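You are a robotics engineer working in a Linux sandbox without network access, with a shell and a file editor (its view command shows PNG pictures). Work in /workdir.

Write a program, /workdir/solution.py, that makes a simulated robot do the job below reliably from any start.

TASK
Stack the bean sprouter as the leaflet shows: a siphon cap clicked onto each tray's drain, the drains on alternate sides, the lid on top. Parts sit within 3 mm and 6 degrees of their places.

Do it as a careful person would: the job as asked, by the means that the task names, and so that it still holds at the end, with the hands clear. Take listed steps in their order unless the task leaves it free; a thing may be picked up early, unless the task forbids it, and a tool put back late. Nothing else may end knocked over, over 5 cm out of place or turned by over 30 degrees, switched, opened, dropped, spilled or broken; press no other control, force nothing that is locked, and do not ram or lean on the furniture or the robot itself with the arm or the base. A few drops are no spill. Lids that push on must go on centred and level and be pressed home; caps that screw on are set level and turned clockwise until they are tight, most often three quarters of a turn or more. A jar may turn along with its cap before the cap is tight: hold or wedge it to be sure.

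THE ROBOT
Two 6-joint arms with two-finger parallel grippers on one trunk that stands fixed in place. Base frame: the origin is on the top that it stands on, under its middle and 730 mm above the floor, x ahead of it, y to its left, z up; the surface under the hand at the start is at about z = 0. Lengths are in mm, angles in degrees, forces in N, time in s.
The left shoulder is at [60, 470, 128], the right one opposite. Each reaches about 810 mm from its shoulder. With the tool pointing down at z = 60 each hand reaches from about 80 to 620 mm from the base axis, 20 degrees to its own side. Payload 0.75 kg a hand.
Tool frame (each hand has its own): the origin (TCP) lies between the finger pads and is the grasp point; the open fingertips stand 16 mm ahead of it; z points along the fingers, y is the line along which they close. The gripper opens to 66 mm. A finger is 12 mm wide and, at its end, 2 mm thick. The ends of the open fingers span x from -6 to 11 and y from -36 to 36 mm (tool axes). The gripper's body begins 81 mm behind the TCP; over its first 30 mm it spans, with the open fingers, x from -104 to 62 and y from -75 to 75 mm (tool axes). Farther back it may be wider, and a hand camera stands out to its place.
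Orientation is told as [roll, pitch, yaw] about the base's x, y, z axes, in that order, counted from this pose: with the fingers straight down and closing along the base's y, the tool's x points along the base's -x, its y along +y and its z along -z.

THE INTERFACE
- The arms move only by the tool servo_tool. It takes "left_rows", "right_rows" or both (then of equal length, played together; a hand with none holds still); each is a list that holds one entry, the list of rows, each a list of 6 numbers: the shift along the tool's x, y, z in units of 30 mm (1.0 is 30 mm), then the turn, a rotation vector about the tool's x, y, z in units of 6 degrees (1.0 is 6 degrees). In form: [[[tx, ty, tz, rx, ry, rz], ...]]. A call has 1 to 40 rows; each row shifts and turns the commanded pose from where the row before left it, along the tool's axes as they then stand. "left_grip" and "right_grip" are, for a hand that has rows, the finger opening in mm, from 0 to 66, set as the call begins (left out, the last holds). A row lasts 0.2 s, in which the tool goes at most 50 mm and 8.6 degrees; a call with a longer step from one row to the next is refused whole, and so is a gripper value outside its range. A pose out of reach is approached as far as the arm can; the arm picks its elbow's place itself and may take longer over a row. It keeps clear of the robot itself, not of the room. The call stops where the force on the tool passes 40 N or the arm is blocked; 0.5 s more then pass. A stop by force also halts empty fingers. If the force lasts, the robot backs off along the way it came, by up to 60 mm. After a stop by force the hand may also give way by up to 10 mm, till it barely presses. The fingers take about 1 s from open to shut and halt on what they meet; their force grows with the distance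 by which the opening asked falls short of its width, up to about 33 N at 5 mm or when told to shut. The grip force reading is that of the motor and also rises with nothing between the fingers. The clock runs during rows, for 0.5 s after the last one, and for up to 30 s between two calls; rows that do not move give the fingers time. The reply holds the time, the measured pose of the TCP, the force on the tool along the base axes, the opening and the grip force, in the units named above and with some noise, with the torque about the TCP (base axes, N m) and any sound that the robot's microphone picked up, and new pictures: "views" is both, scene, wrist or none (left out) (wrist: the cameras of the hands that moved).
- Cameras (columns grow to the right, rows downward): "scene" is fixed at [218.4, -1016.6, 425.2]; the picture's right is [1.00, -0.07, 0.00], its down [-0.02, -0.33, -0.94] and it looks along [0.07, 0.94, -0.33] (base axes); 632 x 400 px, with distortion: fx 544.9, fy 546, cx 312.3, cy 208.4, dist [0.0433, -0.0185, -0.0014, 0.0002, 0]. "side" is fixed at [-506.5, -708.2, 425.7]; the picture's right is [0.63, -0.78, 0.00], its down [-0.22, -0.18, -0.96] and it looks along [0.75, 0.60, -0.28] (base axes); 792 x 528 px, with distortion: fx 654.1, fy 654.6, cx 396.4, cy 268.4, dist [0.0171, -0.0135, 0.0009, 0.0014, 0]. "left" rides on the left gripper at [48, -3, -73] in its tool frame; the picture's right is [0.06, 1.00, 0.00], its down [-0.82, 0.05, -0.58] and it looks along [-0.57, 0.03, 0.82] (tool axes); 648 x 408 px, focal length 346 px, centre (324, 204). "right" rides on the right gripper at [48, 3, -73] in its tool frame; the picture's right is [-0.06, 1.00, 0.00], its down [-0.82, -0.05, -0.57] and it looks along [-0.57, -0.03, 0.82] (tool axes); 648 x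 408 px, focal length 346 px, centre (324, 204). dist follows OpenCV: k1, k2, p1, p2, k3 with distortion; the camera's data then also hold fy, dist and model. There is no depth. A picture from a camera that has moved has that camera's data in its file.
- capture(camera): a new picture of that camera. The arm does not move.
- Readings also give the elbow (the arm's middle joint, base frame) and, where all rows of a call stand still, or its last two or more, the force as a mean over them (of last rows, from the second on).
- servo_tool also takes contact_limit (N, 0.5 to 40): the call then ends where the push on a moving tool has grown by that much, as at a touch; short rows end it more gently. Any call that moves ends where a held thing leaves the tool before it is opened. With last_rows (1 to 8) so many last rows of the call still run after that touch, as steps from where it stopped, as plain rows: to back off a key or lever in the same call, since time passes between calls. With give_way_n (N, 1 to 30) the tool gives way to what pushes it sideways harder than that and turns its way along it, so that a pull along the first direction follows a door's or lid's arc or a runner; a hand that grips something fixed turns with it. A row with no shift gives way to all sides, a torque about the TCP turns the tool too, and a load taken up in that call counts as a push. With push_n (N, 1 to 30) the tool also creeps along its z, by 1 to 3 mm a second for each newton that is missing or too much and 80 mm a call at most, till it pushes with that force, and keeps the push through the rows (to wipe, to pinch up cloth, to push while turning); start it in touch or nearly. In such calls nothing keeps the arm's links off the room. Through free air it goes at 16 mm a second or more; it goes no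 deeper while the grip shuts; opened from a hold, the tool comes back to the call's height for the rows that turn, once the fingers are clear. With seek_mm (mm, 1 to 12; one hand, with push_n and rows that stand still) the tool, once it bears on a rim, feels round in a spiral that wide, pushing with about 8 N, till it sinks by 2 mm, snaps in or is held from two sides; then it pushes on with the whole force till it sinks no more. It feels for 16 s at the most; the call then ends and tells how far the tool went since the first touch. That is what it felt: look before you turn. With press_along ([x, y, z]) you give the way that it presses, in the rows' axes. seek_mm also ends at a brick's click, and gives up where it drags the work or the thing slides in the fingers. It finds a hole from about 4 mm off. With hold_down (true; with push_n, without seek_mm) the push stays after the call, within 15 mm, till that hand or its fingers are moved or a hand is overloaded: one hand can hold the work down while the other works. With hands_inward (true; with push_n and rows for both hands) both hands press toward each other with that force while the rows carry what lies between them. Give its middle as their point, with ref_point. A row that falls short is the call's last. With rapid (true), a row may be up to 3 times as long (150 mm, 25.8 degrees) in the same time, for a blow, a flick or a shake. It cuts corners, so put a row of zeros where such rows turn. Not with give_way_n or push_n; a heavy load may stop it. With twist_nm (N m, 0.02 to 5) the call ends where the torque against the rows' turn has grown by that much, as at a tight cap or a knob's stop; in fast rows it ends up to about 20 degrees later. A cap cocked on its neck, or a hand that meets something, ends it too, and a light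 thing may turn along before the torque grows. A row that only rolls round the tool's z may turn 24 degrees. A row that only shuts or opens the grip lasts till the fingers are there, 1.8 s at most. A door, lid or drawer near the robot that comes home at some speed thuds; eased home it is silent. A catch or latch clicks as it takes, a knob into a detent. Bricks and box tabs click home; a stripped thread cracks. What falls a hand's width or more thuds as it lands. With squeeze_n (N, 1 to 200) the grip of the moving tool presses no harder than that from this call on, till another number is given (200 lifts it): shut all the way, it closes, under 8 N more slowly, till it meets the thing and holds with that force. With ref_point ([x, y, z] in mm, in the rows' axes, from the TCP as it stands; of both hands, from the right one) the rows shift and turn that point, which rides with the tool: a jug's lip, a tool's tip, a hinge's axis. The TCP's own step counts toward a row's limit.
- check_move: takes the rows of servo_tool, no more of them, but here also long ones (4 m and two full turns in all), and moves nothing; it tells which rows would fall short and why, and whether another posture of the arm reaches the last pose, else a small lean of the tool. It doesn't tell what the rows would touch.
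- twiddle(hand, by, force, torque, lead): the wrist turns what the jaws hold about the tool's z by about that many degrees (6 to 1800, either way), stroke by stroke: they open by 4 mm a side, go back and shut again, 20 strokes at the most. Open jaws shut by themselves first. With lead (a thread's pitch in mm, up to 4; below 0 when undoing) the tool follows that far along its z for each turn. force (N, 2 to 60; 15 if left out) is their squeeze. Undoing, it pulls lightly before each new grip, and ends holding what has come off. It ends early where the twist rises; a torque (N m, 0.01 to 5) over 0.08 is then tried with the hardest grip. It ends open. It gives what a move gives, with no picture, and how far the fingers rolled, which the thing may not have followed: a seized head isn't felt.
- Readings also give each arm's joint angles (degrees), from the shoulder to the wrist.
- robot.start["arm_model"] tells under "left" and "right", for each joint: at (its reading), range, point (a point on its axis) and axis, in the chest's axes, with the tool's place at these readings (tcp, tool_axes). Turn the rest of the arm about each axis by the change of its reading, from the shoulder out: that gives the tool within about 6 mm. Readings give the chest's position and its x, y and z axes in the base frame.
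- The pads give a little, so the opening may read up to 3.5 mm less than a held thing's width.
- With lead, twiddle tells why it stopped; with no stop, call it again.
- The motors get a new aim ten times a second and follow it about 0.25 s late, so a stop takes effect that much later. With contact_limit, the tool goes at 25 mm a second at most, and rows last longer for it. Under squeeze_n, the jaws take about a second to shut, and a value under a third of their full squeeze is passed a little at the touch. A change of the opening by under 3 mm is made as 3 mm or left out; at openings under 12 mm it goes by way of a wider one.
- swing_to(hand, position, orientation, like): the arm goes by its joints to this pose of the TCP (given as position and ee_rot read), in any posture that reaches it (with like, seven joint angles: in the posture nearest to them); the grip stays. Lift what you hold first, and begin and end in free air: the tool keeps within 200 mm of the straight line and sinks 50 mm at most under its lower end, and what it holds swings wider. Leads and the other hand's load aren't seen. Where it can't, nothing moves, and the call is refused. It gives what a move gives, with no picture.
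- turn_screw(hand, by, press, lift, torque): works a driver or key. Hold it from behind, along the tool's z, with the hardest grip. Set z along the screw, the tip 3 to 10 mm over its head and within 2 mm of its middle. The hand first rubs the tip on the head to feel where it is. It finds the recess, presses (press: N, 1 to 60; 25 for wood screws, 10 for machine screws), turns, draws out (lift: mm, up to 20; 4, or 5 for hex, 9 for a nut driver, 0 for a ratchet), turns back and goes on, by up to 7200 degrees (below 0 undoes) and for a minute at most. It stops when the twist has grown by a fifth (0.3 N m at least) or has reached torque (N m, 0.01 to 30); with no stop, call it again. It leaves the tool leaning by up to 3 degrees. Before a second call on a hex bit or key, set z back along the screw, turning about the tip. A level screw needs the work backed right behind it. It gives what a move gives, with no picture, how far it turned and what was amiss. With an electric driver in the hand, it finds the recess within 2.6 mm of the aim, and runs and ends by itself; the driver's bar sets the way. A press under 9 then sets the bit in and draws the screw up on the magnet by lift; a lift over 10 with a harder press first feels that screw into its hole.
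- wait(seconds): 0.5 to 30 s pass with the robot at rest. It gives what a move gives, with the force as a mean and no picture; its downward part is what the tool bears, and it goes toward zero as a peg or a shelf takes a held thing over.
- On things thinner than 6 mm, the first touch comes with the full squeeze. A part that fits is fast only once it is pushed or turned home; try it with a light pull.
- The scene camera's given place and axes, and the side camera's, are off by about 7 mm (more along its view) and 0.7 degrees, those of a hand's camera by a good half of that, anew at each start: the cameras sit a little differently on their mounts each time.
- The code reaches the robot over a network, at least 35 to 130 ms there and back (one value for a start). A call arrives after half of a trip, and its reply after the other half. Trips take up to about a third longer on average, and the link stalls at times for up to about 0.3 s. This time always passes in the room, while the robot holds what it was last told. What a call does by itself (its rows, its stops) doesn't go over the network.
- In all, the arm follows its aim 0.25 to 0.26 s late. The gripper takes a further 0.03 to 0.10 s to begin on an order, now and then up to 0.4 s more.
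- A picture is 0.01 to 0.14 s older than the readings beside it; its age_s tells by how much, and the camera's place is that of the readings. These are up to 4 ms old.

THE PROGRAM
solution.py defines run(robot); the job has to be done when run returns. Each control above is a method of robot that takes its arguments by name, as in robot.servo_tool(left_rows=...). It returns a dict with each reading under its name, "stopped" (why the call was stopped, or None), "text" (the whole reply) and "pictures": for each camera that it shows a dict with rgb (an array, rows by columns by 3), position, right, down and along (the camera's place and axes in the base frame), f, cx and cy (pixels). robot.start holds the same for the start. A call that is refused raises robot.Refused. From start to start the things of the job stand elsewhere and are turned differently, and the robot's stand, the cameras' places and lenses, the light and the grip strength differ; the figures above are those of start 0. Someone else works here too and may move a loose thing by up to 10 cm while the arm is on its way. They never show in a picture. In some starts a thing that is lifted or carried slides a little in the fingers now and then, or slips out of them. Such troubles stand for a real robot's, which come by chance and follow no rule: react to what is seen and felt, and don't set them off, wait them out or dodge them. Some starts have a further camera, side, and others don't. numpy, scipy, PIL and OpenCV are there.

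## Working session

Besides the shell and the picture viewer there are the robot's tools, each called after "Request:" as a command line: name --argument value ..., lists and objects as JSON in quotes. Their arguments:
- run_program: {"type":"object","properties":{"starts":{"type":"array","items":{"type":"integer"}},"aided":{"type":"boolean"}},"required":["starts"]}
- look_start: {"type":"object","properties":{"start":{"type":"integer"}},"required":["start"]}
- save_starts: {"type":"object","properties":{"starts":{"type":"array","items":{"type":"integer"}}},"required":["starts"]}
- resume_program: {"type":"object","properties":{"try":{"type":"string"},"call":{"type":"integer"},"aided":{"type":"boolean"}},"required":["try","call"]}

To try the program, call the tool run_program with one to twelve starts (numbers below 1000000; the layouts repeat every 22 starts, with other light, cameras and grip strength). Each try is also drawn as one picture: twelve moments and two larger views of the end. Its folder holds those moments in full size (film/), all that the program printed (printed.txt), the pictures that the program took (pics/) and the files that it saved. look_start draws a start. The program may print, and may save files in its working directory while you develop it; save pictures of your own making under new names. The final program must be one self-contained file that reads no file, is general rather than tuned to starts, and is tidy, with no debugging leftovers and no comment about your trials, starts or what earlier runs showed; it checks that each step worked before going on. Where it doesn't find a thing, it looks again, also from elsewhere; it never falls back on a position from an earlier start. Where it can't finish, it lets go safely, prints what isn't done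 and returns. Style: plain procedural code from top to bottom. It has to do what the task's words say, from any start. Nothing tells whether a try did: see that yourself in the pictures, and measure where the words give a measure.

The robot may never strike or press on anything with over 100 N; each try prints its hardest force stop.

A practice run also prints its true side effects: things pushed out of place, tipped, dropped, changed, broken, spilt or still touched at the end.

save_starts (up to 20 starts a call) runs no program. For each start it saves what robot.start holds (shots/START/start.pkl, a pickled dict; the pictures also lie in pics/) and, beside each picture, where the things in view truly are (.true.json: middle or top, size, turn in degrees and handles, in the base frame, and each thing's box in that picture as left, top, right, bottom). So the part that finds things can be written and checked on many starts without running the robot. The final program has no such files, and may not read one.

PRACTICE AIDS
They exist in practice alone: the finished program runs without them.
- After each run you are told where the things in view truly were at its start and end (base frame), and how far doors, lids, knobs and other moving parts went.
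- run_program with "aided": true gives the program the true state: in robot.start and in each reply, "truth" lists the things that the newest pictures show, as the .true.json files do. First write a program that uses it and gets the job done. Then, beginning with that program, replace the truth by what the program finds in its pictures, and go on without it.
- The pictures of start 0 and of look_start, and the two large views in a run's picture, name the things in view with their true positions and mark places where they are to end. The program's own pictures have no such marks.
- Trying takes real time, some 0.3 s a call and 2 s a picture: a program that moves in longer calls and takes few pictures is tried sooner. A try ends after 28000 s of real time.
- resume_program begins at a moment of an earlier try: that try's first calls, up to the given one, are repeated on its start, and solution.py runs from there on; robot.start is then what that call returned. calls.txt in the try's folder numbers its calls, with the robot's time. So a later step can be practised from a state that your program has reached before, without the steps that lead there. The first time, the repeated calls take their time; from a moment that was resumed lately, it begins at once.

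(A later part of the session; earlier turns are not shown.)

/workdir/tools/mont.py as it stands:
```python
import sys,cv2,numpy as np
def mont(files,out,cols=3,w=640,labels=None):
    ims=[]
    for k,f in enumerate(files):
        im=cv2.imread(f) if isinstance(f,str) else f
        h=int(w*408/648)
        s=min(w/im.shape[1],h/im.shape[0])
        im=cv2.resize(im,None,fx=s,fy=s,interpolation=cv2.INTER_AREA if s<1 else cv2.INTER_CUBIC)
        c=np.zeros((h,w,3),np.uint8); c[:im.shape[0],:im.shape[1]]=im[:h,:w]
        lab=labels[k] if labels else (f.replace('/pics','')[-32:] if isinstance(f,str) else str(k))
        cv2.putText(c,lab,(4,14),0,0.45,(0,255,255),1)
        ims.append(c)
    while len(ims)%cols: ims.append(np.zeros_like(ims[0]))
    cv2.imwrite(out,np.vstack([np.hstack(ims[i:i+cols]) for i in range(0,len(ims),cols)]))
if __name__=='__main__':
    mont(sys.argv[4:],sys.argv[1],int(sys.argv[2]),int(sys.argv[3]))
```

View /workdir/tmp/a.png

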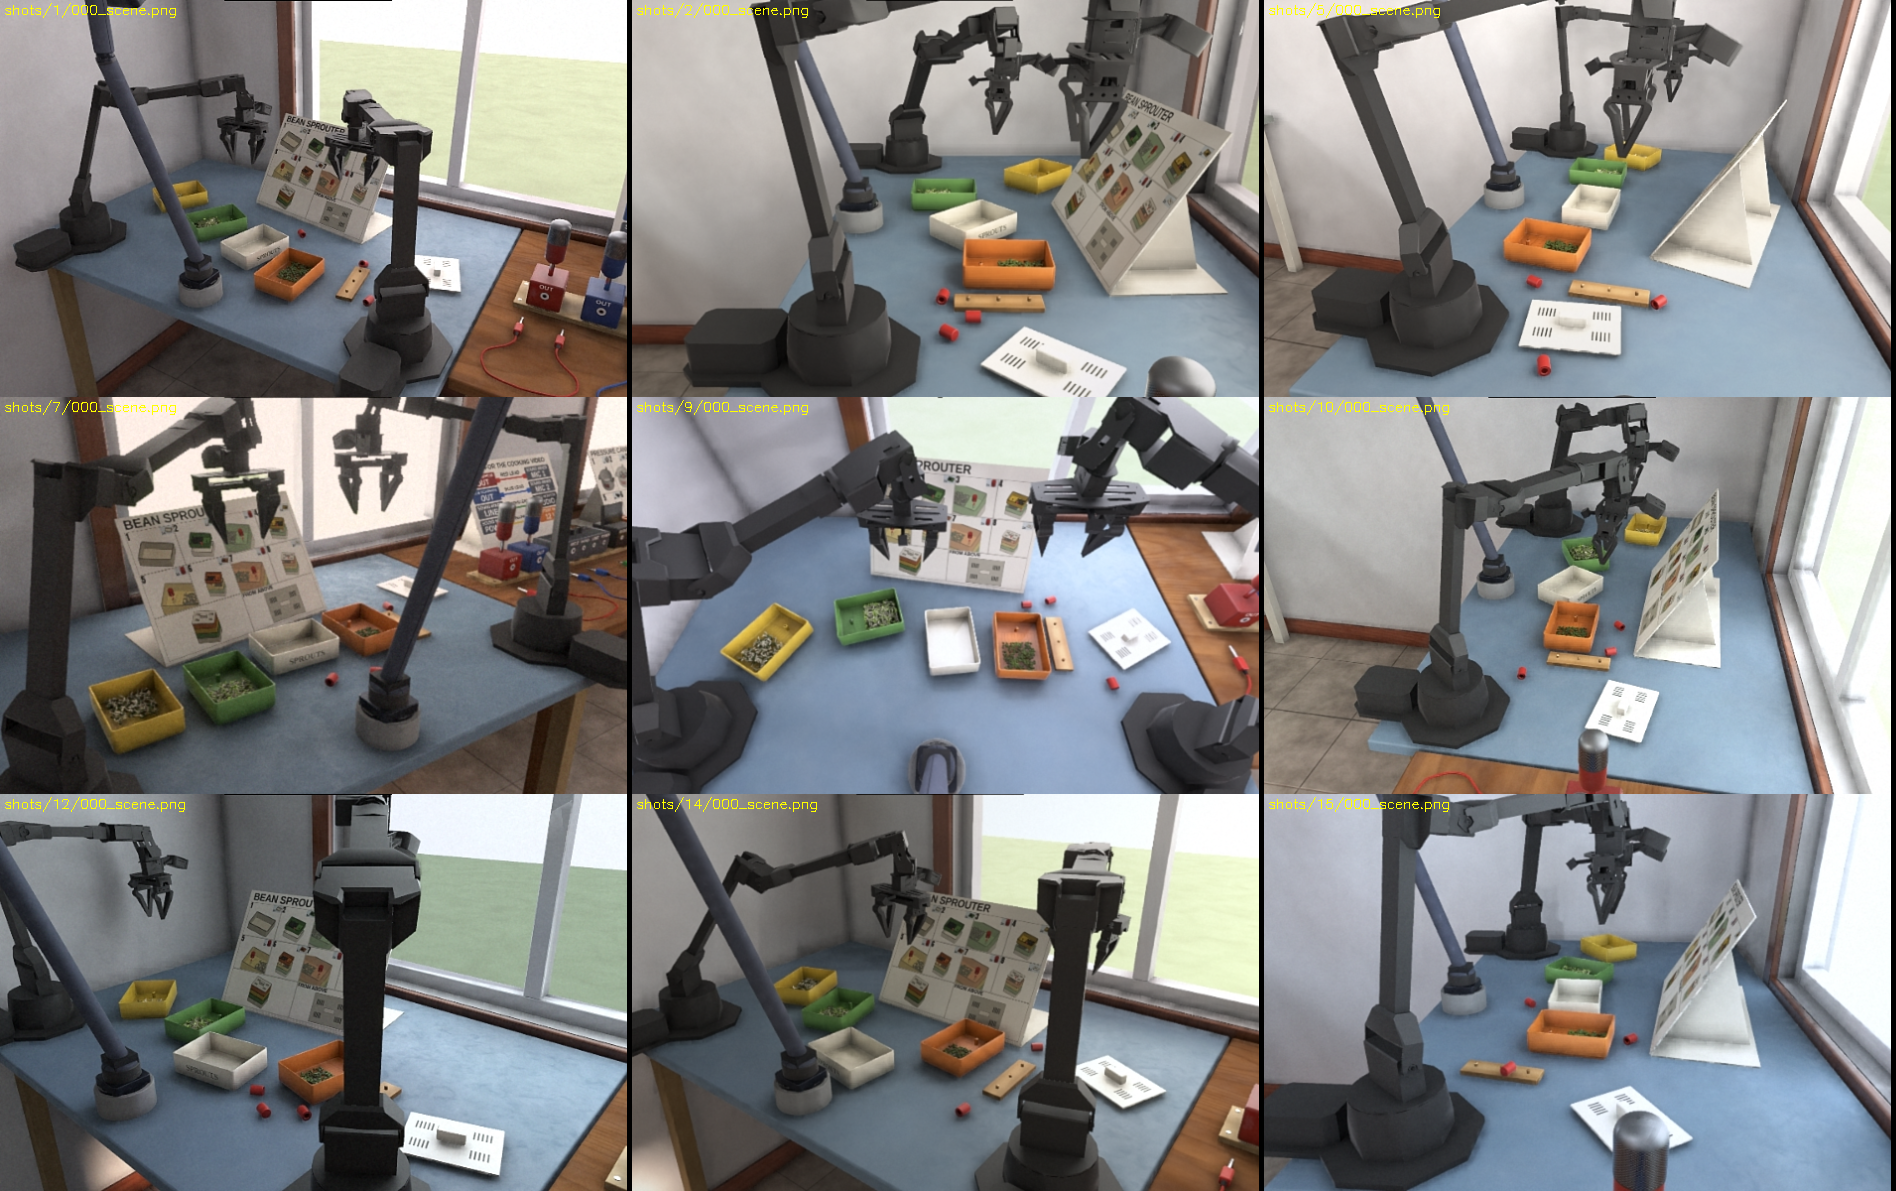

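View /workdir/tmp/b.png

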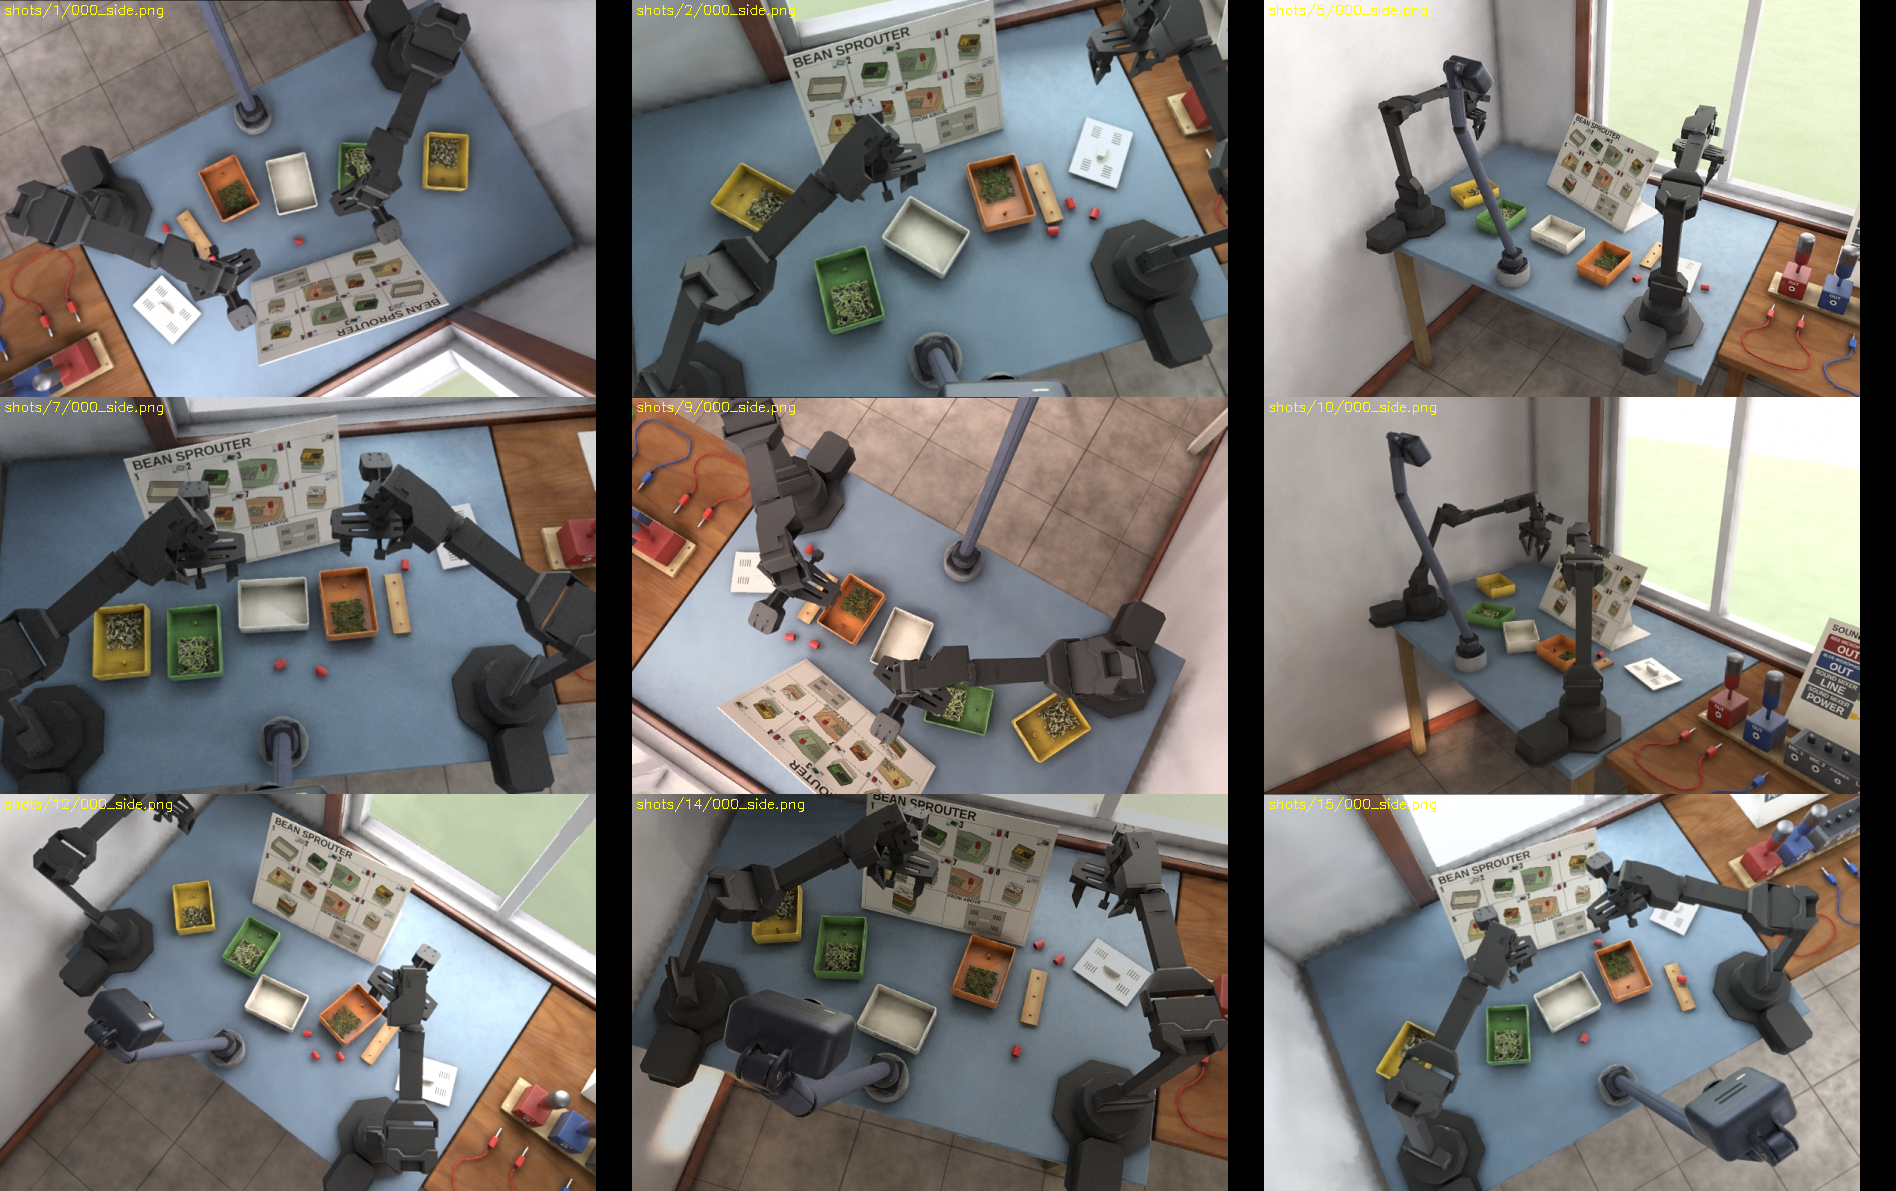

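```bash
cd /workdir && cat > tools/base0.py <<'E'
import numpy as np, cv2, time, os, pickle
from scipy.spatial.transform import Rotation as Rot
R0=np.diag([-1.,1,-1])
def R_of(rpy): return Rot.from_euler('xyz',rpy,degrees=True).as_matrix()@R0
def rpy_of(R): return Rot.from_matrix(R@R0).as_euler('xyz',degrees=True)
S={}
def pose(h): 
    r=S['r']; return np.array(r[h+'_position'],float),R_of(r[h+'_ee_rot'])
def rows_to(p0,Ra,p1,Rb,mm=30,deg=7):
    rv=Rot.from_matrix(Ra.T@Rb).as_rotvec()
    n=int(max(1,np.ceil(np.linalg.norm(p1-p0)/mm),np.ceil(np.degrees(np.linalg.norm(rv))/deg)))
    rows=[];R=Ra.copy()
    for i in range(n):
        rows.append([float(v) for v in list(R.T@(p1-p0)/n/30)+list(np.degrees(rv)/n/6)])
        R=R@Rot.from_rotvec(rv/n).as_matrix()
    return rows
def go(robot,h,p,R,grip=None,views='none',mm=30,**kw):
    p=np.array(p,float)
    p0,Ra=pose(h)
    a={h+'_rows':[rows_to(p0,Ra,p,R,mm)+[[0]*6]]}
    if grip is not None: a[h+'_grip']=grip
    r=robot.servo_tool(views=views,**a,**kw); S['r']=r
    p1,R1=pose(h)
    print(h,'goal',p.round(1),rpy_of(R).round(1),'err',(p1-p).round(1),np.degrees(Rot.from_matrix(R1@R.T).as_rotvec()).round(1),'F',r[h+'_contact_force'],'q',r[h+'_joint angles'],r['stopped'],r['clock'])
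    return r
E
cat tools/base0.py > solution.py; cat >> solution.py <<'E'
def run(robot):
    S['r']=robot.start
    print(os.getcwd(), os.listdir('.'), os.path.exists('/workdir/tools'), os.cpu_count())
    r=go(robot,'right',[280,-200,220],R_of([0,0,0]))
    print(r['text']); print(list(r.keys()))
    for k in range(2):
        r=robot.servo_tool(right_rows=[[[0]*6]*2]); S['r']=r; print(r['right_position'],r['right_ee_rot'])
    go(robot,'right',[280,-200,220],R_of([0,0,0]))
    go(robot,'right',[280,-200,220],R_of([0,0,0]))
    # leaflet
    for y,z in [(100,230),(0,230),(100,170),(0,170)]:
        go(robot,'left',[400,y,z],R_of([0,-25,0]),views='wrist')
    go(robot,'left',[300,250,230],R_of([0,0,0]))
    for y,z in [(-120,230),(-120,170)]:
        go(robot,'right',[400,y,z],R_of([0,-25,0]),views='wrist')
    go(robot,'right',[260,-176,120],R_of([0,0,0]),views='both')
    go(robot,'right',[330,-176,90],R_of([0,0,0]),views='wrist')
    go(robot,'right',[260,-278,60],R_of([0,0,0]),views='wrist')
    go(robot,'right',[200,-300,120],R_of([0,25,0]),views='wrist')
    go(robot,'right',[200,-300,200],R_of([0,25,0]),views='wrist')
    go(robot,'right',[430,-394,100],R_of([0,10,0]),views='wrist')
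    go(robot,'left',[200,12,120],R_of([0,0,0]),views='wrist')
    go(robot,'left',[280,12,120],R_of([0,35,0]),views='wrist')
    go(robot,'left',[260,222,120],R_of([0,15,0]),views='wrist')
    go(robot,'left',[260,425,120],R_of([0,15,0]),views='wrist')
E
```

```text
(no output)
```

Request:
run_program --starts '[0]' --aided true

```text
start 0: the program ran to its end; ended at 38 s after 22 calls; force stops 0; side effects: none; picture: runs/004_start0/film.png
truly, at the start (base frame, mm): sprouter drip dish middle [234.0, 12.0, 23.0], turned -96.0 degrees; green sprouting tray middle [270.0, 222.0, 23.0], turned 108.0 degrees; yellow sprouting tray middle [278.0, 425.0, 23.0], turned 146.0 degrees; orange sprouting tray middle [323.0, -176.0, 23.0], turned 4.0 degrees; vented sprouter lid middle [461.0, -394.0, 15.0], turned -126.0 degrees; siphon cap middle [161.0, -363.0, 9.0], turned 109.0 degrees; siphon cap middle [156.0, -197.0, 9.0], turned -35.0 degrees; siphon cap middle [143.0, -295.0, 9.0], turned 27.0 degrees; peg rack middle [278.0, -278.0, 9.0], turned -90.0 degrees; leaflet middle [525.0, -16.0, 133.0], turned -92.0 degrees
truly, at the end (base frame, mm): sprouter drip dish middle [234.0, 12.0, 23.0], turned -96.0 degrees; green sprouting tray middle [270.0, 222.0, 23.0], turned 108.0 degrees; yellow sprouting tray middle [278.0, 425.0, 23.0], turned 146.0 degrees; orange sprouting tray middle [311.0, -187.0, 23.0], turned 3.0 degrees; vented sprouter lid middle [461.0, -394.0, 15.0], turned -126.0 degrees; siphon cap middle [161.0, -363.0, 9.0], turned 109.0 degrees; siphon cap middle [156.0, -197.0, 9.0], turned -35.0 degrees; siphon cap middle [143.0, -295.0, 9.0], turned 27.0 degrees; peg rack middle [278.0, -278.0, 9.0], turned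 -90.0 degrees; red plug middle [245.0, -670.0, 8.0], turned -90.0 degrees; leaflet middle [525.0, -16.0, 133.0], turned -92.0 degrees
] None 6.7
left goal [400.   0. 230.] [  0. -25.   0.] err [-1.1  3.8 13.1] [-1.1 -0.7  0.3] F [-6.8, 15.5, -6.2] q [61.4, 45.8, 0.0, 18.7, -22.3, 100.9, 54.8] None 8.3
left goal [400. 100. 170.] [  0. -25.   0.] err [ -0.8  -3.4 -11.5] [ 1.   0.7 -0.3] F [9.8, -16.4, 2.8] q [55.7, 20.2, 0.0, 79.1, -21.9, 68.6, 60.9] None 10.1
left goal [400.   0. 170.] [  0. -25.   0.] err [ 0.1  2.7 13.9] [-1.  -0.8  0.1] F [-9.8, 20.3, -6.3] q [61.4, 37.8, 0.0, 45.5, -22.2, 83.4, 61.7] None 11.7
left goal [300. 250. 230.] [0. 0. 0.] err [ 1.7 -3.5 -4.6] [-0.1  0.1  0. ] F [9.2, -8.3, 2.5] q [42.7, -5.7, 0.0, 97.1, 0.2, 88.6, 42.6] None 14.5
right goal [ 400. -120.  230.] [  0. -25.   0.] err [-2.3 -3.5  8.3] [ 0.7 -0.  -0.1] F [-9.1, -14.3, -6.5] q [53.7, 13.5, 0.0, 73.9, -20.0, 77.5, 55.6] None 16.3
right goal [ 400. -120.  170.] [  0. -25.   0.] err [1.2 1.9 5.7] [ 0.4 -0.8 -0.1] F [3.4, 1.8, 6.3] q [54.0, 15.3, 0.0, 83.5, -22.2, 66.7, 60.5] None 17.6
right goal [ 260. -176.  120.] [0. 0. 0.] err [  2.7  -0.7 -11.8] [-1.2  0.6  0. ] F [9.2, 12.1, -1.0] q [55.4, 4.7, 0.0, 107.7, -0.1, 69.0, 55.5] None 19.6
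right goal [ 330. -176.   90.] [0. 0. 0.] err [-6.7 -1.1  7.7] [ 0.5 -0.3 -0.1] F [-10.1, -10.0, -1.0] q [48.0, 10.8, 0.0, 101.6, 0.2, 67.1, 48.0] None 21.0
right goal [ 260. -278.   60.] [0. 0. 0.] err [ 2.7  3.6 -4.1] [-0.   0.5  0.2] F [9.3, 9.4, -2.9] q [43.7, -3.7, 0.0, 129.6, 0.5, 54.5, 43.2] None 22.8
right goal [ 200. -300.  120.] [ 0. 25.  0.] err [-0.1 -3.  -1.8] [-0.2  0.2  0.1] F [-0.7, 0.9, -8.5] q [36.7, -8.8, 0.0, 125.5, 14.7, 84.4, 32.4] None 24.3
right goal [ 200. -300.  200.] [ 0. 25.  0.] err [ 0.5 -0.2 -0.9] [-0.1  0.1 -0.1] F [1.0, 0.3, -8.2] q [37.0, -13.6, 0.0, 114.0, 15.0, 99.9, 37.0] None 25.7
right goal [ 430. -394.  100.] [ 0. 10.  0.] err [-1.9  3.4  8.5] [ 1.  -0.3  0.1] F [-15.0, -2.3, -1.9] q [10.7, 13.2, 0.0, 96.5, 2.8, 79.7, 9.8] None 28.3
left goal [200.  12. 120.] [0. 0. 0.] err [1.7 2.3 4.6] [-0.3 -0.5 -0. ] F [-3.6, 16.7, -4.2] q [72.9, 24.9, 0.0, 74.9, -0.4, 79.8, 72.9] None 31.0
left goal [280.  12. 120.] [ 0. 35.  0.] err [-2.4 -2.4 -0.6] [ 0.3 -0.4 -0.2] F [-15.9, 19.7, -3.9] q [54.4, 50.1, 0.0, 38.2, 29.4, 111.1, 60.2] None 33.0
left goal [260. 222. 120.] [ 0. 15.  0.] err [-0.4 -0.5 -5.2] [0.5 1.4 0.4] F [8.0, -9.2, 0.3] q [44.3, 4.2, 0.0, 108.7, 11.3, 79.5, 41.5] None 35.5
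left goal [260. 425. 120.] [ 0. 15.  0.] err [ 4.3 -2.  -0.2] [-1.5 -0.5  0.1] F [11.2, -3.5, -0.4] q [9.4, -14.4, 0.0, 128.1, 3.8, 80.5, 8.1] None 37.7
```

```bash
cd /workdir; ls runs/004_start0 runs/004_start0/pics runs/004_start0/film; head -40 runs/004_start0/printed.txt; head -c 1500 runs/004_start0/calls.txt; python3 tools/mont.py tmp/a.png 3 648 $(ls runs/004_start0/pics/*.png | grep -v 000_ | head -6)
```

```text
runs/004_start0:
calls.txt
film
film.png
pics
printed.txt
solution.py

runs/004_start0/film:
00_0s.png
01_5s.png
02_5s.png
03_10s.png
04_16s.png
05_20s.png
06_20s.png
07_26s.png
08_31s.png
09_38s.png
10_38s.png
11_38s.png

runs/004_start0/pics:
000_left.json
000_left.png
000_right.json
000_right.png
000_scene.json
000_scene.png
000_side.json
000_side.png
007_left.json
007_left.png
008_left.json
008_left.png
009_left.json
009_left.png
011_left.json
011_left.png
013_right.json
013_right.png
015_right.json
015_right.png
016_right.json
016_right.png
016_scene.json
016_scene.png
017_right.json
017_right.png
018_right.json
018_right.png
019_right.json
019_right.png
020_right.json
020_right.png
022_right.json
022_right.png
023_left.json
023_left.png
025_left.json
025_left.png
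026_left.json
026_left.png
027_left.json
027_left.png
/workdir/runs/004_start0 ['.link', 'solution.py', 'printed.txt', 'pics'] True 2
right goal [ 280. -200.  220.] [0. 0. 0.] err [ 3.   1.2 -3.8] [-0.7  0.6  0. ] F [10.9, 11.2, 6.0] q [50.5, -0.9, 0.0, 93.4, 0.1, 88.4, 50.5] None 1.2
clock: 1.2
left_position: [337.8, 107.5, 219.9]
left_ee_rot: [0.6, 0.5, 0.0]
left_contact_force: [-1.0, 2.4, -2.1]
left_wrist_torque: [-0.02, 0.01, 0.0]
left_grip_width: 66.0
left_grip_force: 0.0
left_joint angles: [52.5, 20.6, 0.0, 63.4, 0.0, 96.9, 52.5]
left_elbow: [157.9, 341.8, 388.1]
right_position: [283.0, -198.8, 216.2]
right_ee_rot: [-0.7, 0.6, 0.0]
right_contact_force: [10.9, 11.2, 6.0]
right_wrist_torque: [-0.2, 0.27, 0.02]
right_grip_width: 66.0
right_grip_force: 0.0
right_joint angles: [50.5, -0.9, 0.0, 93.4, 0.1, 88.4, 50.5]
right_elbow: [94.9, -428.0, 428.9]
right joints allow a turn about the tool's z of: [120.0, -220.0]
chest position: [-0.0, -0.2, 127.9]
chest axes: [[1.0, 0.0, 0.0], [0.0, 1.0, 0.0], [0.0, 0.0, 1.0]]
['stopped', 'text', 'clock', 'left_position', 'left_ee_rot', 'left_contact_force', 'left_wrist_torque', 'left_grip_width', 'left_grip_force', 'left_joint angles', 'left_elbow', 'right_position', 'right_ee_rot', 'right_contact_force', 'right_wrist_torque', 'right_grip_width', 'right_grip_force', 'right_joint angles', 'right_elbow', "right joints allow a turn about the tool's z of", 'chest position', 'chest axes', 'truth', 'pictures']
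[282.8, -198.9, 216.1] [-0.7, 0.6, 0.0]
[282.7, -198.9, 216.0] [-0.7, 0.6, 0.0]
right goal [ 280. -200.  220.] [0. 0. 0.] err [ 0.8 -0.1  0.2] [ 0.1  0.1 -0. ] F [9.7, 10.3, 4.0] q [50.6, -2.1, 0.0, 94.0, 0.2, 88.0, 50.6] None 4.1
right goal [ 280. -200.  220.] [0. 0. 0.] err [-0.7  0.4 -0.5] [ 0.1 -0.2  0. ] F [10.2, 11.4, 6.1] q [51.0, -2.3, 0.0, 94.3, -0.1, 87.8, 50.9] None 5.0
left goal [400. 100. 230.] [  0. -25.   0.] err [  1.7  -1.  -10. ] [ 1.  1. -0.] F [10.0, -13.4, 4.2] q [55.1, 19.5, 0.0, 68.2, -20.3, 79.5, 56.3] None 6.7
left goal [400.   0. 230.] [  0. -25.   0.] err [-1.1  3.8 13.1] [-1.1 -0.7  0.3] F [-6.8, 15.5, -6.2] q [61.4, 45.8, 0.0, 18.7, -22.3, 100.9, 54.8] None 8.3
left goal [400. 100. 170.] [  0. -25.   0.] err [ -0.8  -3.4 -11.5] [ 1.   0.7 -0.3] F [9.8, -16.4, 2.8] q [55.7, 20.2, 0.0, 79.1, -21.9, 68.6, 60.9] None 10.1
left goal [400.   0. 170.] [  0. -25.   0.] err [ 0.1  2.7 13.9] [-1.  -0.8  0.1] F [-9.8, 20.3, -6.3] q [61.4, 37.8, 0.0, 45.5, -22.2, 83.4, 61.7] None 11.7
left goal [300. 250. 230.] [0. 0. 0.] err [ 1.7 -3.5 -4.6] [-0.1  0.1  0. ] F [9.2, -8.3, 2.5] q [42.7, -5.7, 0.0, 97.1, 0.2, 88.6, 42.6] None 14.5
right goal [ 400. -120.  230.] [  0. -25.   0.] err [-2.3 -3.5  8.3] [ 0.7 -0.  -0.1] F [-9.1, -14.3, -6.5] q [53.7, 13.5, 0.0, 73.9, -20.0, 77.5, 55.6] None 16.3
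right goal [ 400. -120.  170.] [  0. -25.   0.] err [1.2 1.9 5.7] [ 0.4 -0.8 -0.1] F [3.4, 1.8, 6.3] q [54.0, 15.3, 0.0, 83.5, -22.2, 66.7, 60.5] None 17.6
right goal [ 260. -176.  120.] [0. 0. 0.] err [  2.7  -0.7 -11.8] [-1.2  0.6  0. ] F [9.2, 12.1, -1.0] q [55.4, 4.7, 0.0, 107.7, -0.1, 69.0, 55.5] None 19.6
right goal [ 330. -176.   90.] [0. 0. 0.] err [-6.7 -1.1  7.7] [ 0.5 -0.3 -0.1] F [-10.1, -10.0, -1.0] q [48.0, 10.8, 0.0, 101.6, 0.2, 67.1, 48.0] None 21.0
right goal [ 260. -278.   60.] [0. 0. 0.] err [ 2.7  3.6 -4.1] [-0.   0.5  0.2] F [9.3, 9.4, -2.9] q [43.7, -3.7, 0.0, 129.6, 0.5, 54.5, 43.2] None 22.8
right goal [ 200. -300.  120.] [ 0. 25.  0.] err [-0.1 -3.  -1.8] [-0.2  0.2  0.1] F [-0.7, 0.9, -8.5] q [36.7, -8.8, 0.0, 125.5, 14.7, 84.4, 32.4] None 24.3
right goal [ 200. -300.  200.] [ 0. 25.  0.] err [ 0.5 -0.2 -0.9] [-0.1  0.1 -0.1] F [1.0, 0.3, -8.2] q [37.0, -13.6, 0.0, 114.0, 15.0, 99.9, 37.0] None 25.7
right goal [ 430. -394.  100.] [ 0. 10.  0.] err [-1.9  3.4  8.5] [ 1.  -0.3  0.1] F [-15.0, -2.3, -1.9] q [10.7, 13.2, 0.0, 96.5, 2.8, 79.7, 9.8] None 28.3
1 1.2 s servo_tool
2 2.1 s servo_tool
3 3.1 s servo_tool
4 4.1 s servo_tool
5 5.0 s servo_tool
6 6.7 s servo_tool
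7 8.3 s servo_tool
8 10.1 s servo_tool
9 11.7 s servo_tool
10 14.5 s servo_tool
11 16.3 s servo_tool
12 17.6 s servo_tool
13 19.6 s servo_tool
14 21.0 s servo_tool
15 22.8 s servo_tool
16 24.3 s servo_tool
17 25.7 s servo_tool
18 28.3 s servo_tool
19 31.0 s servo_tool
20 33.0 s servo_tool
21 35.5 s servo_tool
22 37.7 s servo_tool
```

View /workdir/tmp/a.png

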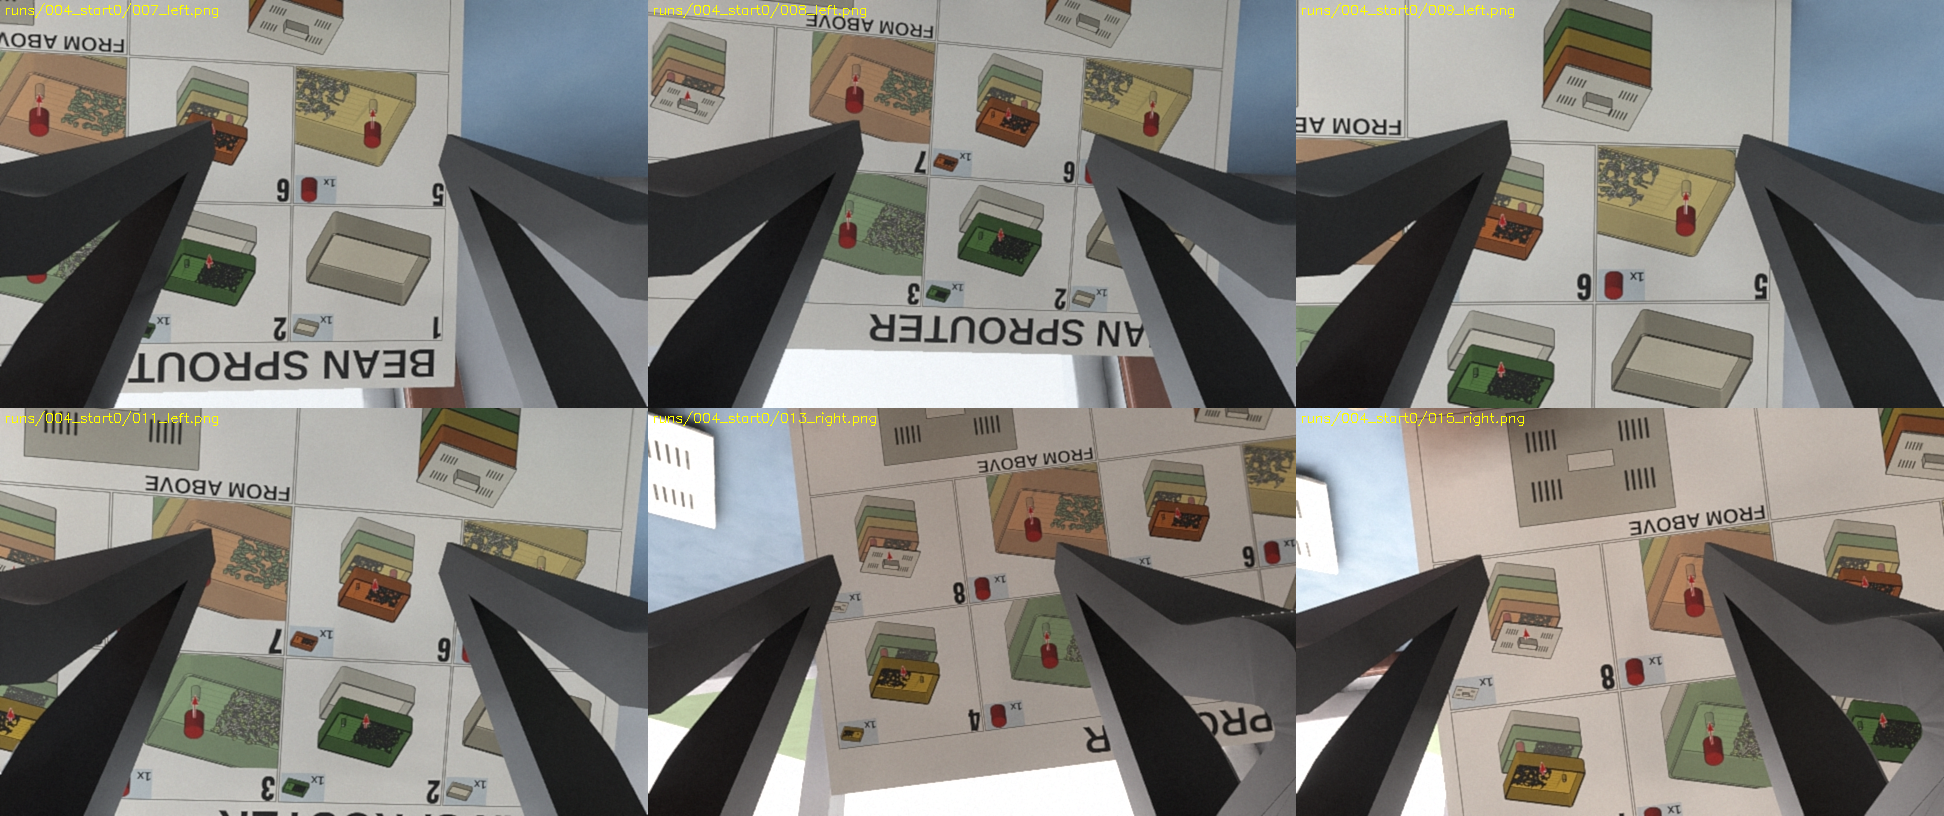

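```bash
cd /workdir && python3 tools/mont.py tmp/a.png 3 648 runs/004_start0/pics/{016_right,017_right,018_right,019_right,022_right,023_left,025_left,026_left,027_left}.png
```

```text
(no output)
```

View /workdir/tmp/a.png

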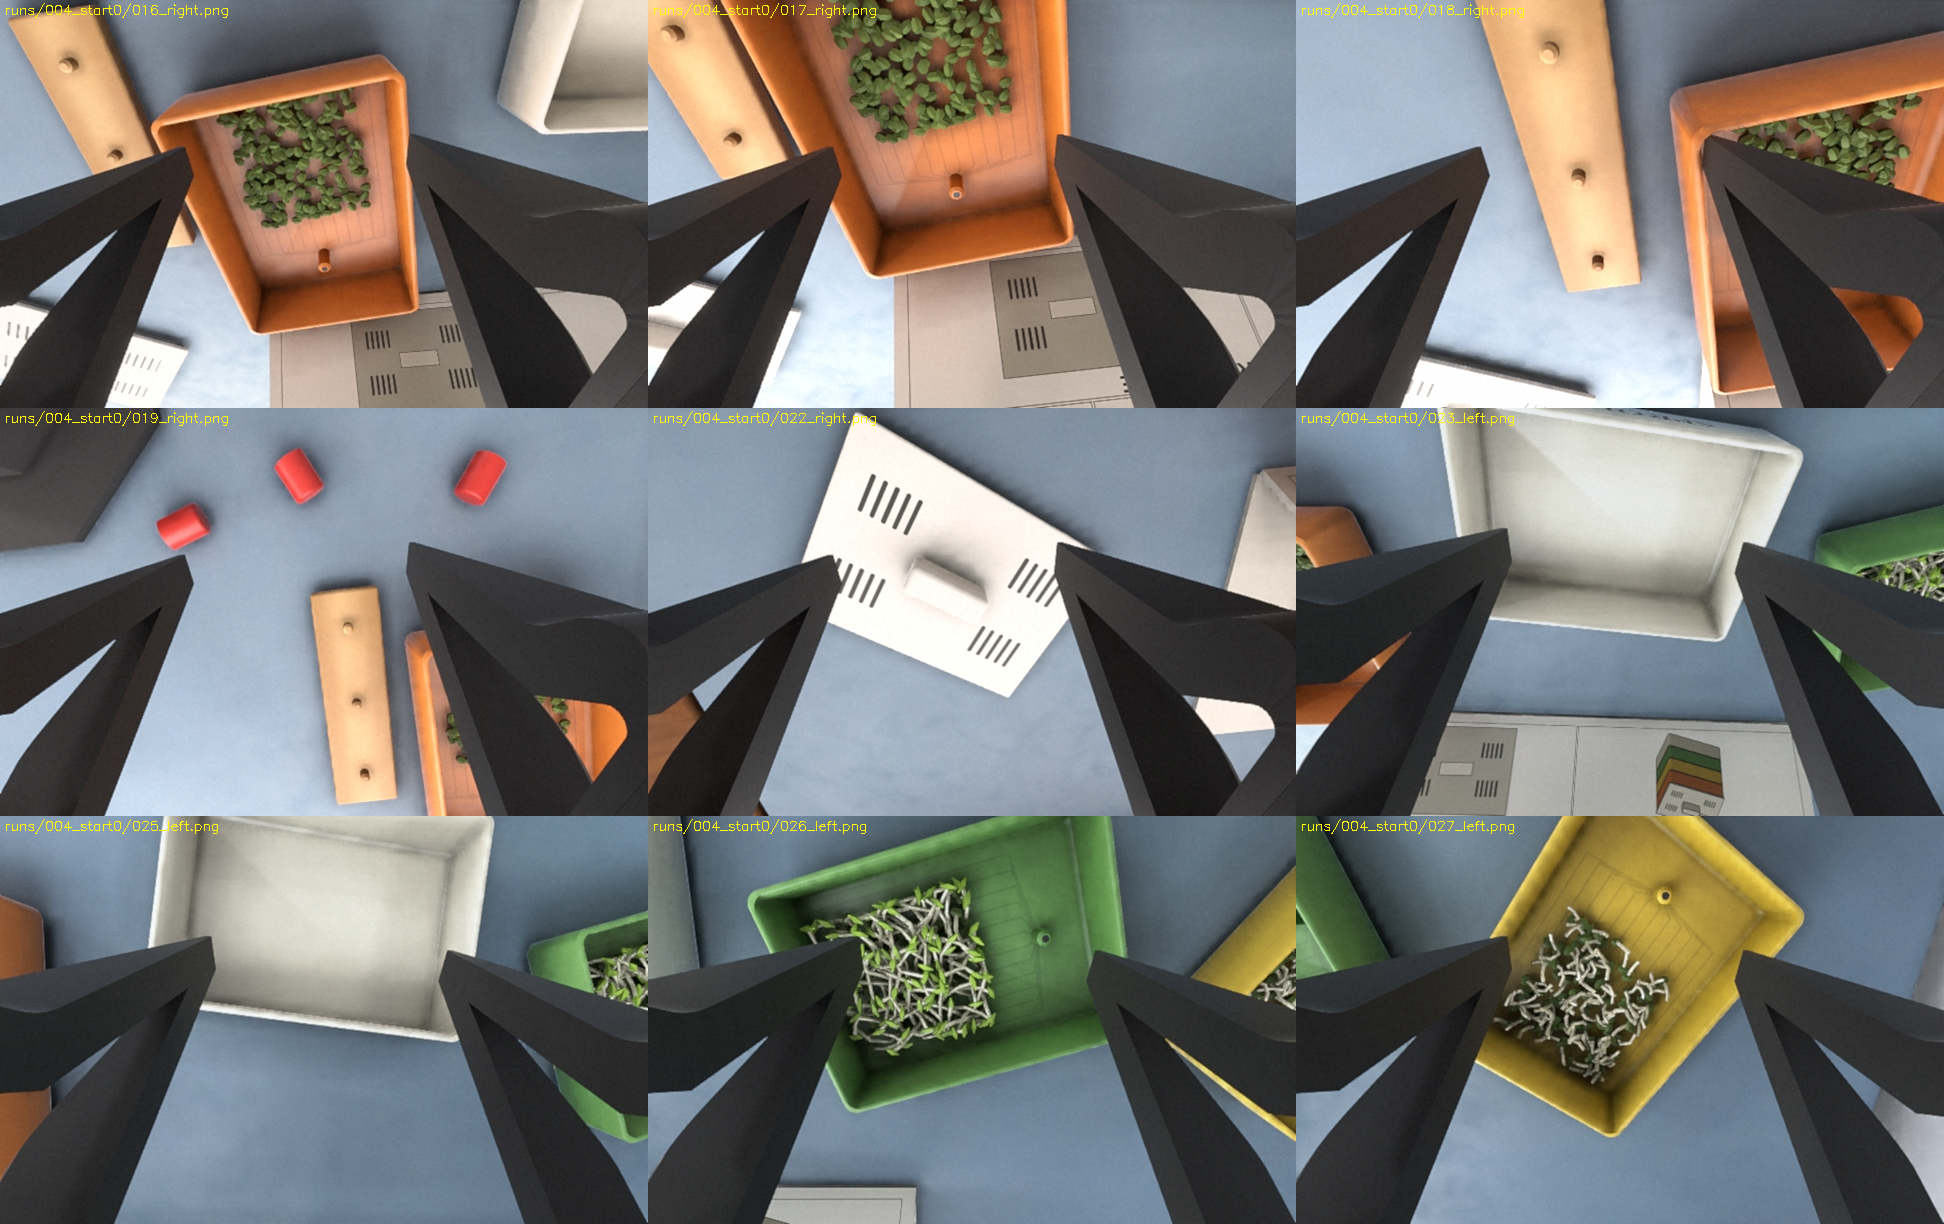

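```bash
cd /workdir && cat > tools/base1.py <<'E'
import numpy as np, cv2, time, os, pickle
from scipy.spatial.transform import Rotation as Rot
R0=np.diag([-1.,1,-1])
def R_of(rpy): return Rot.from_euler('xyz',rpy,degrees=True).as_matrix()@R0
def rpy_of(R): return Rot.from_matrix(R@R0).as_euler('xyz',degrees=True)
def Rz(a): return Rot.from_euler('z',a,degrees=True).as_matrix()
def Ry(a): return Rot.from_euler('y',a,degrees=True).as_matrix()
def Rx(a): return Rot.from_euler('x',a,degrees=True).as_matrix()
S={'log':[]}
def init(robot):
    S['r']=robot.start
    for h in ('left','right'): S[h]=pose(h)
    S['log'].append(dict(r=robot.start,cmd={h:S[h] for h in ('left','right')},tag='start'))
def pose(h): 
    r=S['r']; return np.array(r[h+'_position'],float),R_of(r[h+'_ee_rot'])
def rows_to(p0,Ra,p1,Rb,mm=30,deg=7):
    rv=Rot.from_matrix(Ra.T@Rb).as_rotvec()
    n=int(max(1,np.ceil(np.linalg.norm(p1-p0)/mm),np.ceil(np.degrees(np.linalg.norm(rv))/deg)))
    rows=[];R=Ra.copy()
    for i in range(n):
        rows.append([float(v) for v in list(R.T@(p1-p0)/n/30)+list(np.degrees(rv)/n/6)])
        R=R@Rot.from_rotvec(rv/n).as_matrix()
    return rows
def log(r,tag=''):
    S['r']=r
    S['log'].append(dict(r=r,cmd={h:S[h] for h in ('left','right')},tag=tag))
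def go(robot,h,p,R,grip=None,views='none',mm=30,tag='',still=1,quiet=False,**kw):
    p=np.array(p,float)
    p0,Ra=S[h]
    a={h+'_rows':[rows_to(p0,Ra,p,R,mm)+[[0]*6]*still]}
    if grip is not None: a[h+'_grip']=grip
    r=robot.servo_tool(views=views,**a,**kw); S[h]=(p,R); log(r,tag)
    p1,R1=pose(h)
    if not quiet or r['stopped']: print(len(S['log'])-1,h[0],p.round(1),rpy_of(R).round(0),'err',(p1-p).round(1),np.degrees(Rot.from_matrix(R1@R.T).as_rotvec()).round(1),'F',r[h+'_contact_force'],'w',r[h+'_grip_width'],r['stopped'],tag)
    return r
def cap(robot,c,tag=''):
    r=robot.capture(camera=c); 
    S['log'].append(dict(r=r,cmd={h:S[h] for h in ('left','right')},tag=tag)); return r
def dump(): pickle.dump(S['log'],open('log.pkl','wb'))
def truth(r,name): return [t for t in r['truth'] if name in t['name']]
E
cat tools/base1.py > solution.py; cat >> solution.py <<'E'
def run(robot):
  init(robot)
  try:
    rng=np.random.default_rng(0)
    go(robot,'left',[250,400,200],R_of([0,0,0]))
    # gripper openings
    for g in (66,45,25,10,0):
        go(robot,'right',[250,-330,200],R_of([0,20,0]),grip=g,views='wrist',still=5,tag='open%d'%g)
    go(robot,'right',[200,-330,150],R_of([0,20,0]),grip=66)
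    # cap ends
    c=np.array([143,-295,9.])
    for yaw,pit,d in ((27,0,60),(27+0,40,60),(27,-25,70),(-40,0,60)):
        R=Rz(yaw)@Ry(pit)@R0
        go(robot,'right',c-R[:,2]*d,R,views='wrist',tag='cap')
    go(robot,'right',[250,-330,200],R_of([0,0,0]))
    # lift green tray with the left hand
    t=truth(robot.start,'green')[0]; c=np.array(t['centre']); Rt=Rz(t['yaw'])
    g=c+Rt@[0,53.5,0]; R=Rz(t['yaw']-180)@R0
    go(robot,'left',[g[0],g[1],130],R,grip=40,views='wrist')
    go(robot,'left',[g[0],g[1],80],R,views='wrist')
    go(robot,'left',[g[0],g[1],42],R,views='wrist',mm=10)
    go(robot,'left',[g[0],g[1],42],R,grip=0,views='wrist',still=6,tag='shut')
    go(robot,'left',[g[0],g[1],200],R,views='both',mm=15)
    cap(robot,'side')
    Rr=Rz(70)@Ry(-55)@R0
    go(robot,'right',[200,0,150],Rr,views='wrist',tag='under')
    go(robot,'right',[220,70,120],Rr,views='wrist',tag='under')
    go(robot,'right',[220,70,160],Rr,views='both',tag='under')
    cap(robot,'side')
    go(robot,'right',[250,-100,200],R_of([0,0,0]))
    go(robot,'left',[g[0],g[1],44],R,mm=15)
    go(robot,'left',[g[0],g[1],44],R,grip=40,still=5)
    go(robot,'left',[g[0],g[1],200],R)
    # lift the lid
    t=truth(robot.start,'lid')[0]; c=np.array(t['centre']); R=Rz(t['yaw']+180)@R0
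    go(robot,'right',[c[0],c[1],120],R,views='wrist')
    go(robot,'right',[c[0],c[1],70],R,views='wrist')
    go(robot,'right',[c[0],c[1],33],R,views='wrist',mm=10)
    go(robot,'right',[c[0],c[1],33],R,grip=0,views='wrist',still=6,tag='shut')
    go(robot,'right',[c[0]-60,c[1],200],R,mm=15)
    go(robot,'right',[250,-20,220],R,views='both')
    Rl=Rz(-70)@Ry(-55)@R0
    go(robot,'left',[210,150,160],Rl,views='wrist',tag='under')
    go(robot,'left',[210,120,190],Rl,views='wrist',tag='under')
  finally: dump()
E
```

```text
(no output)
```

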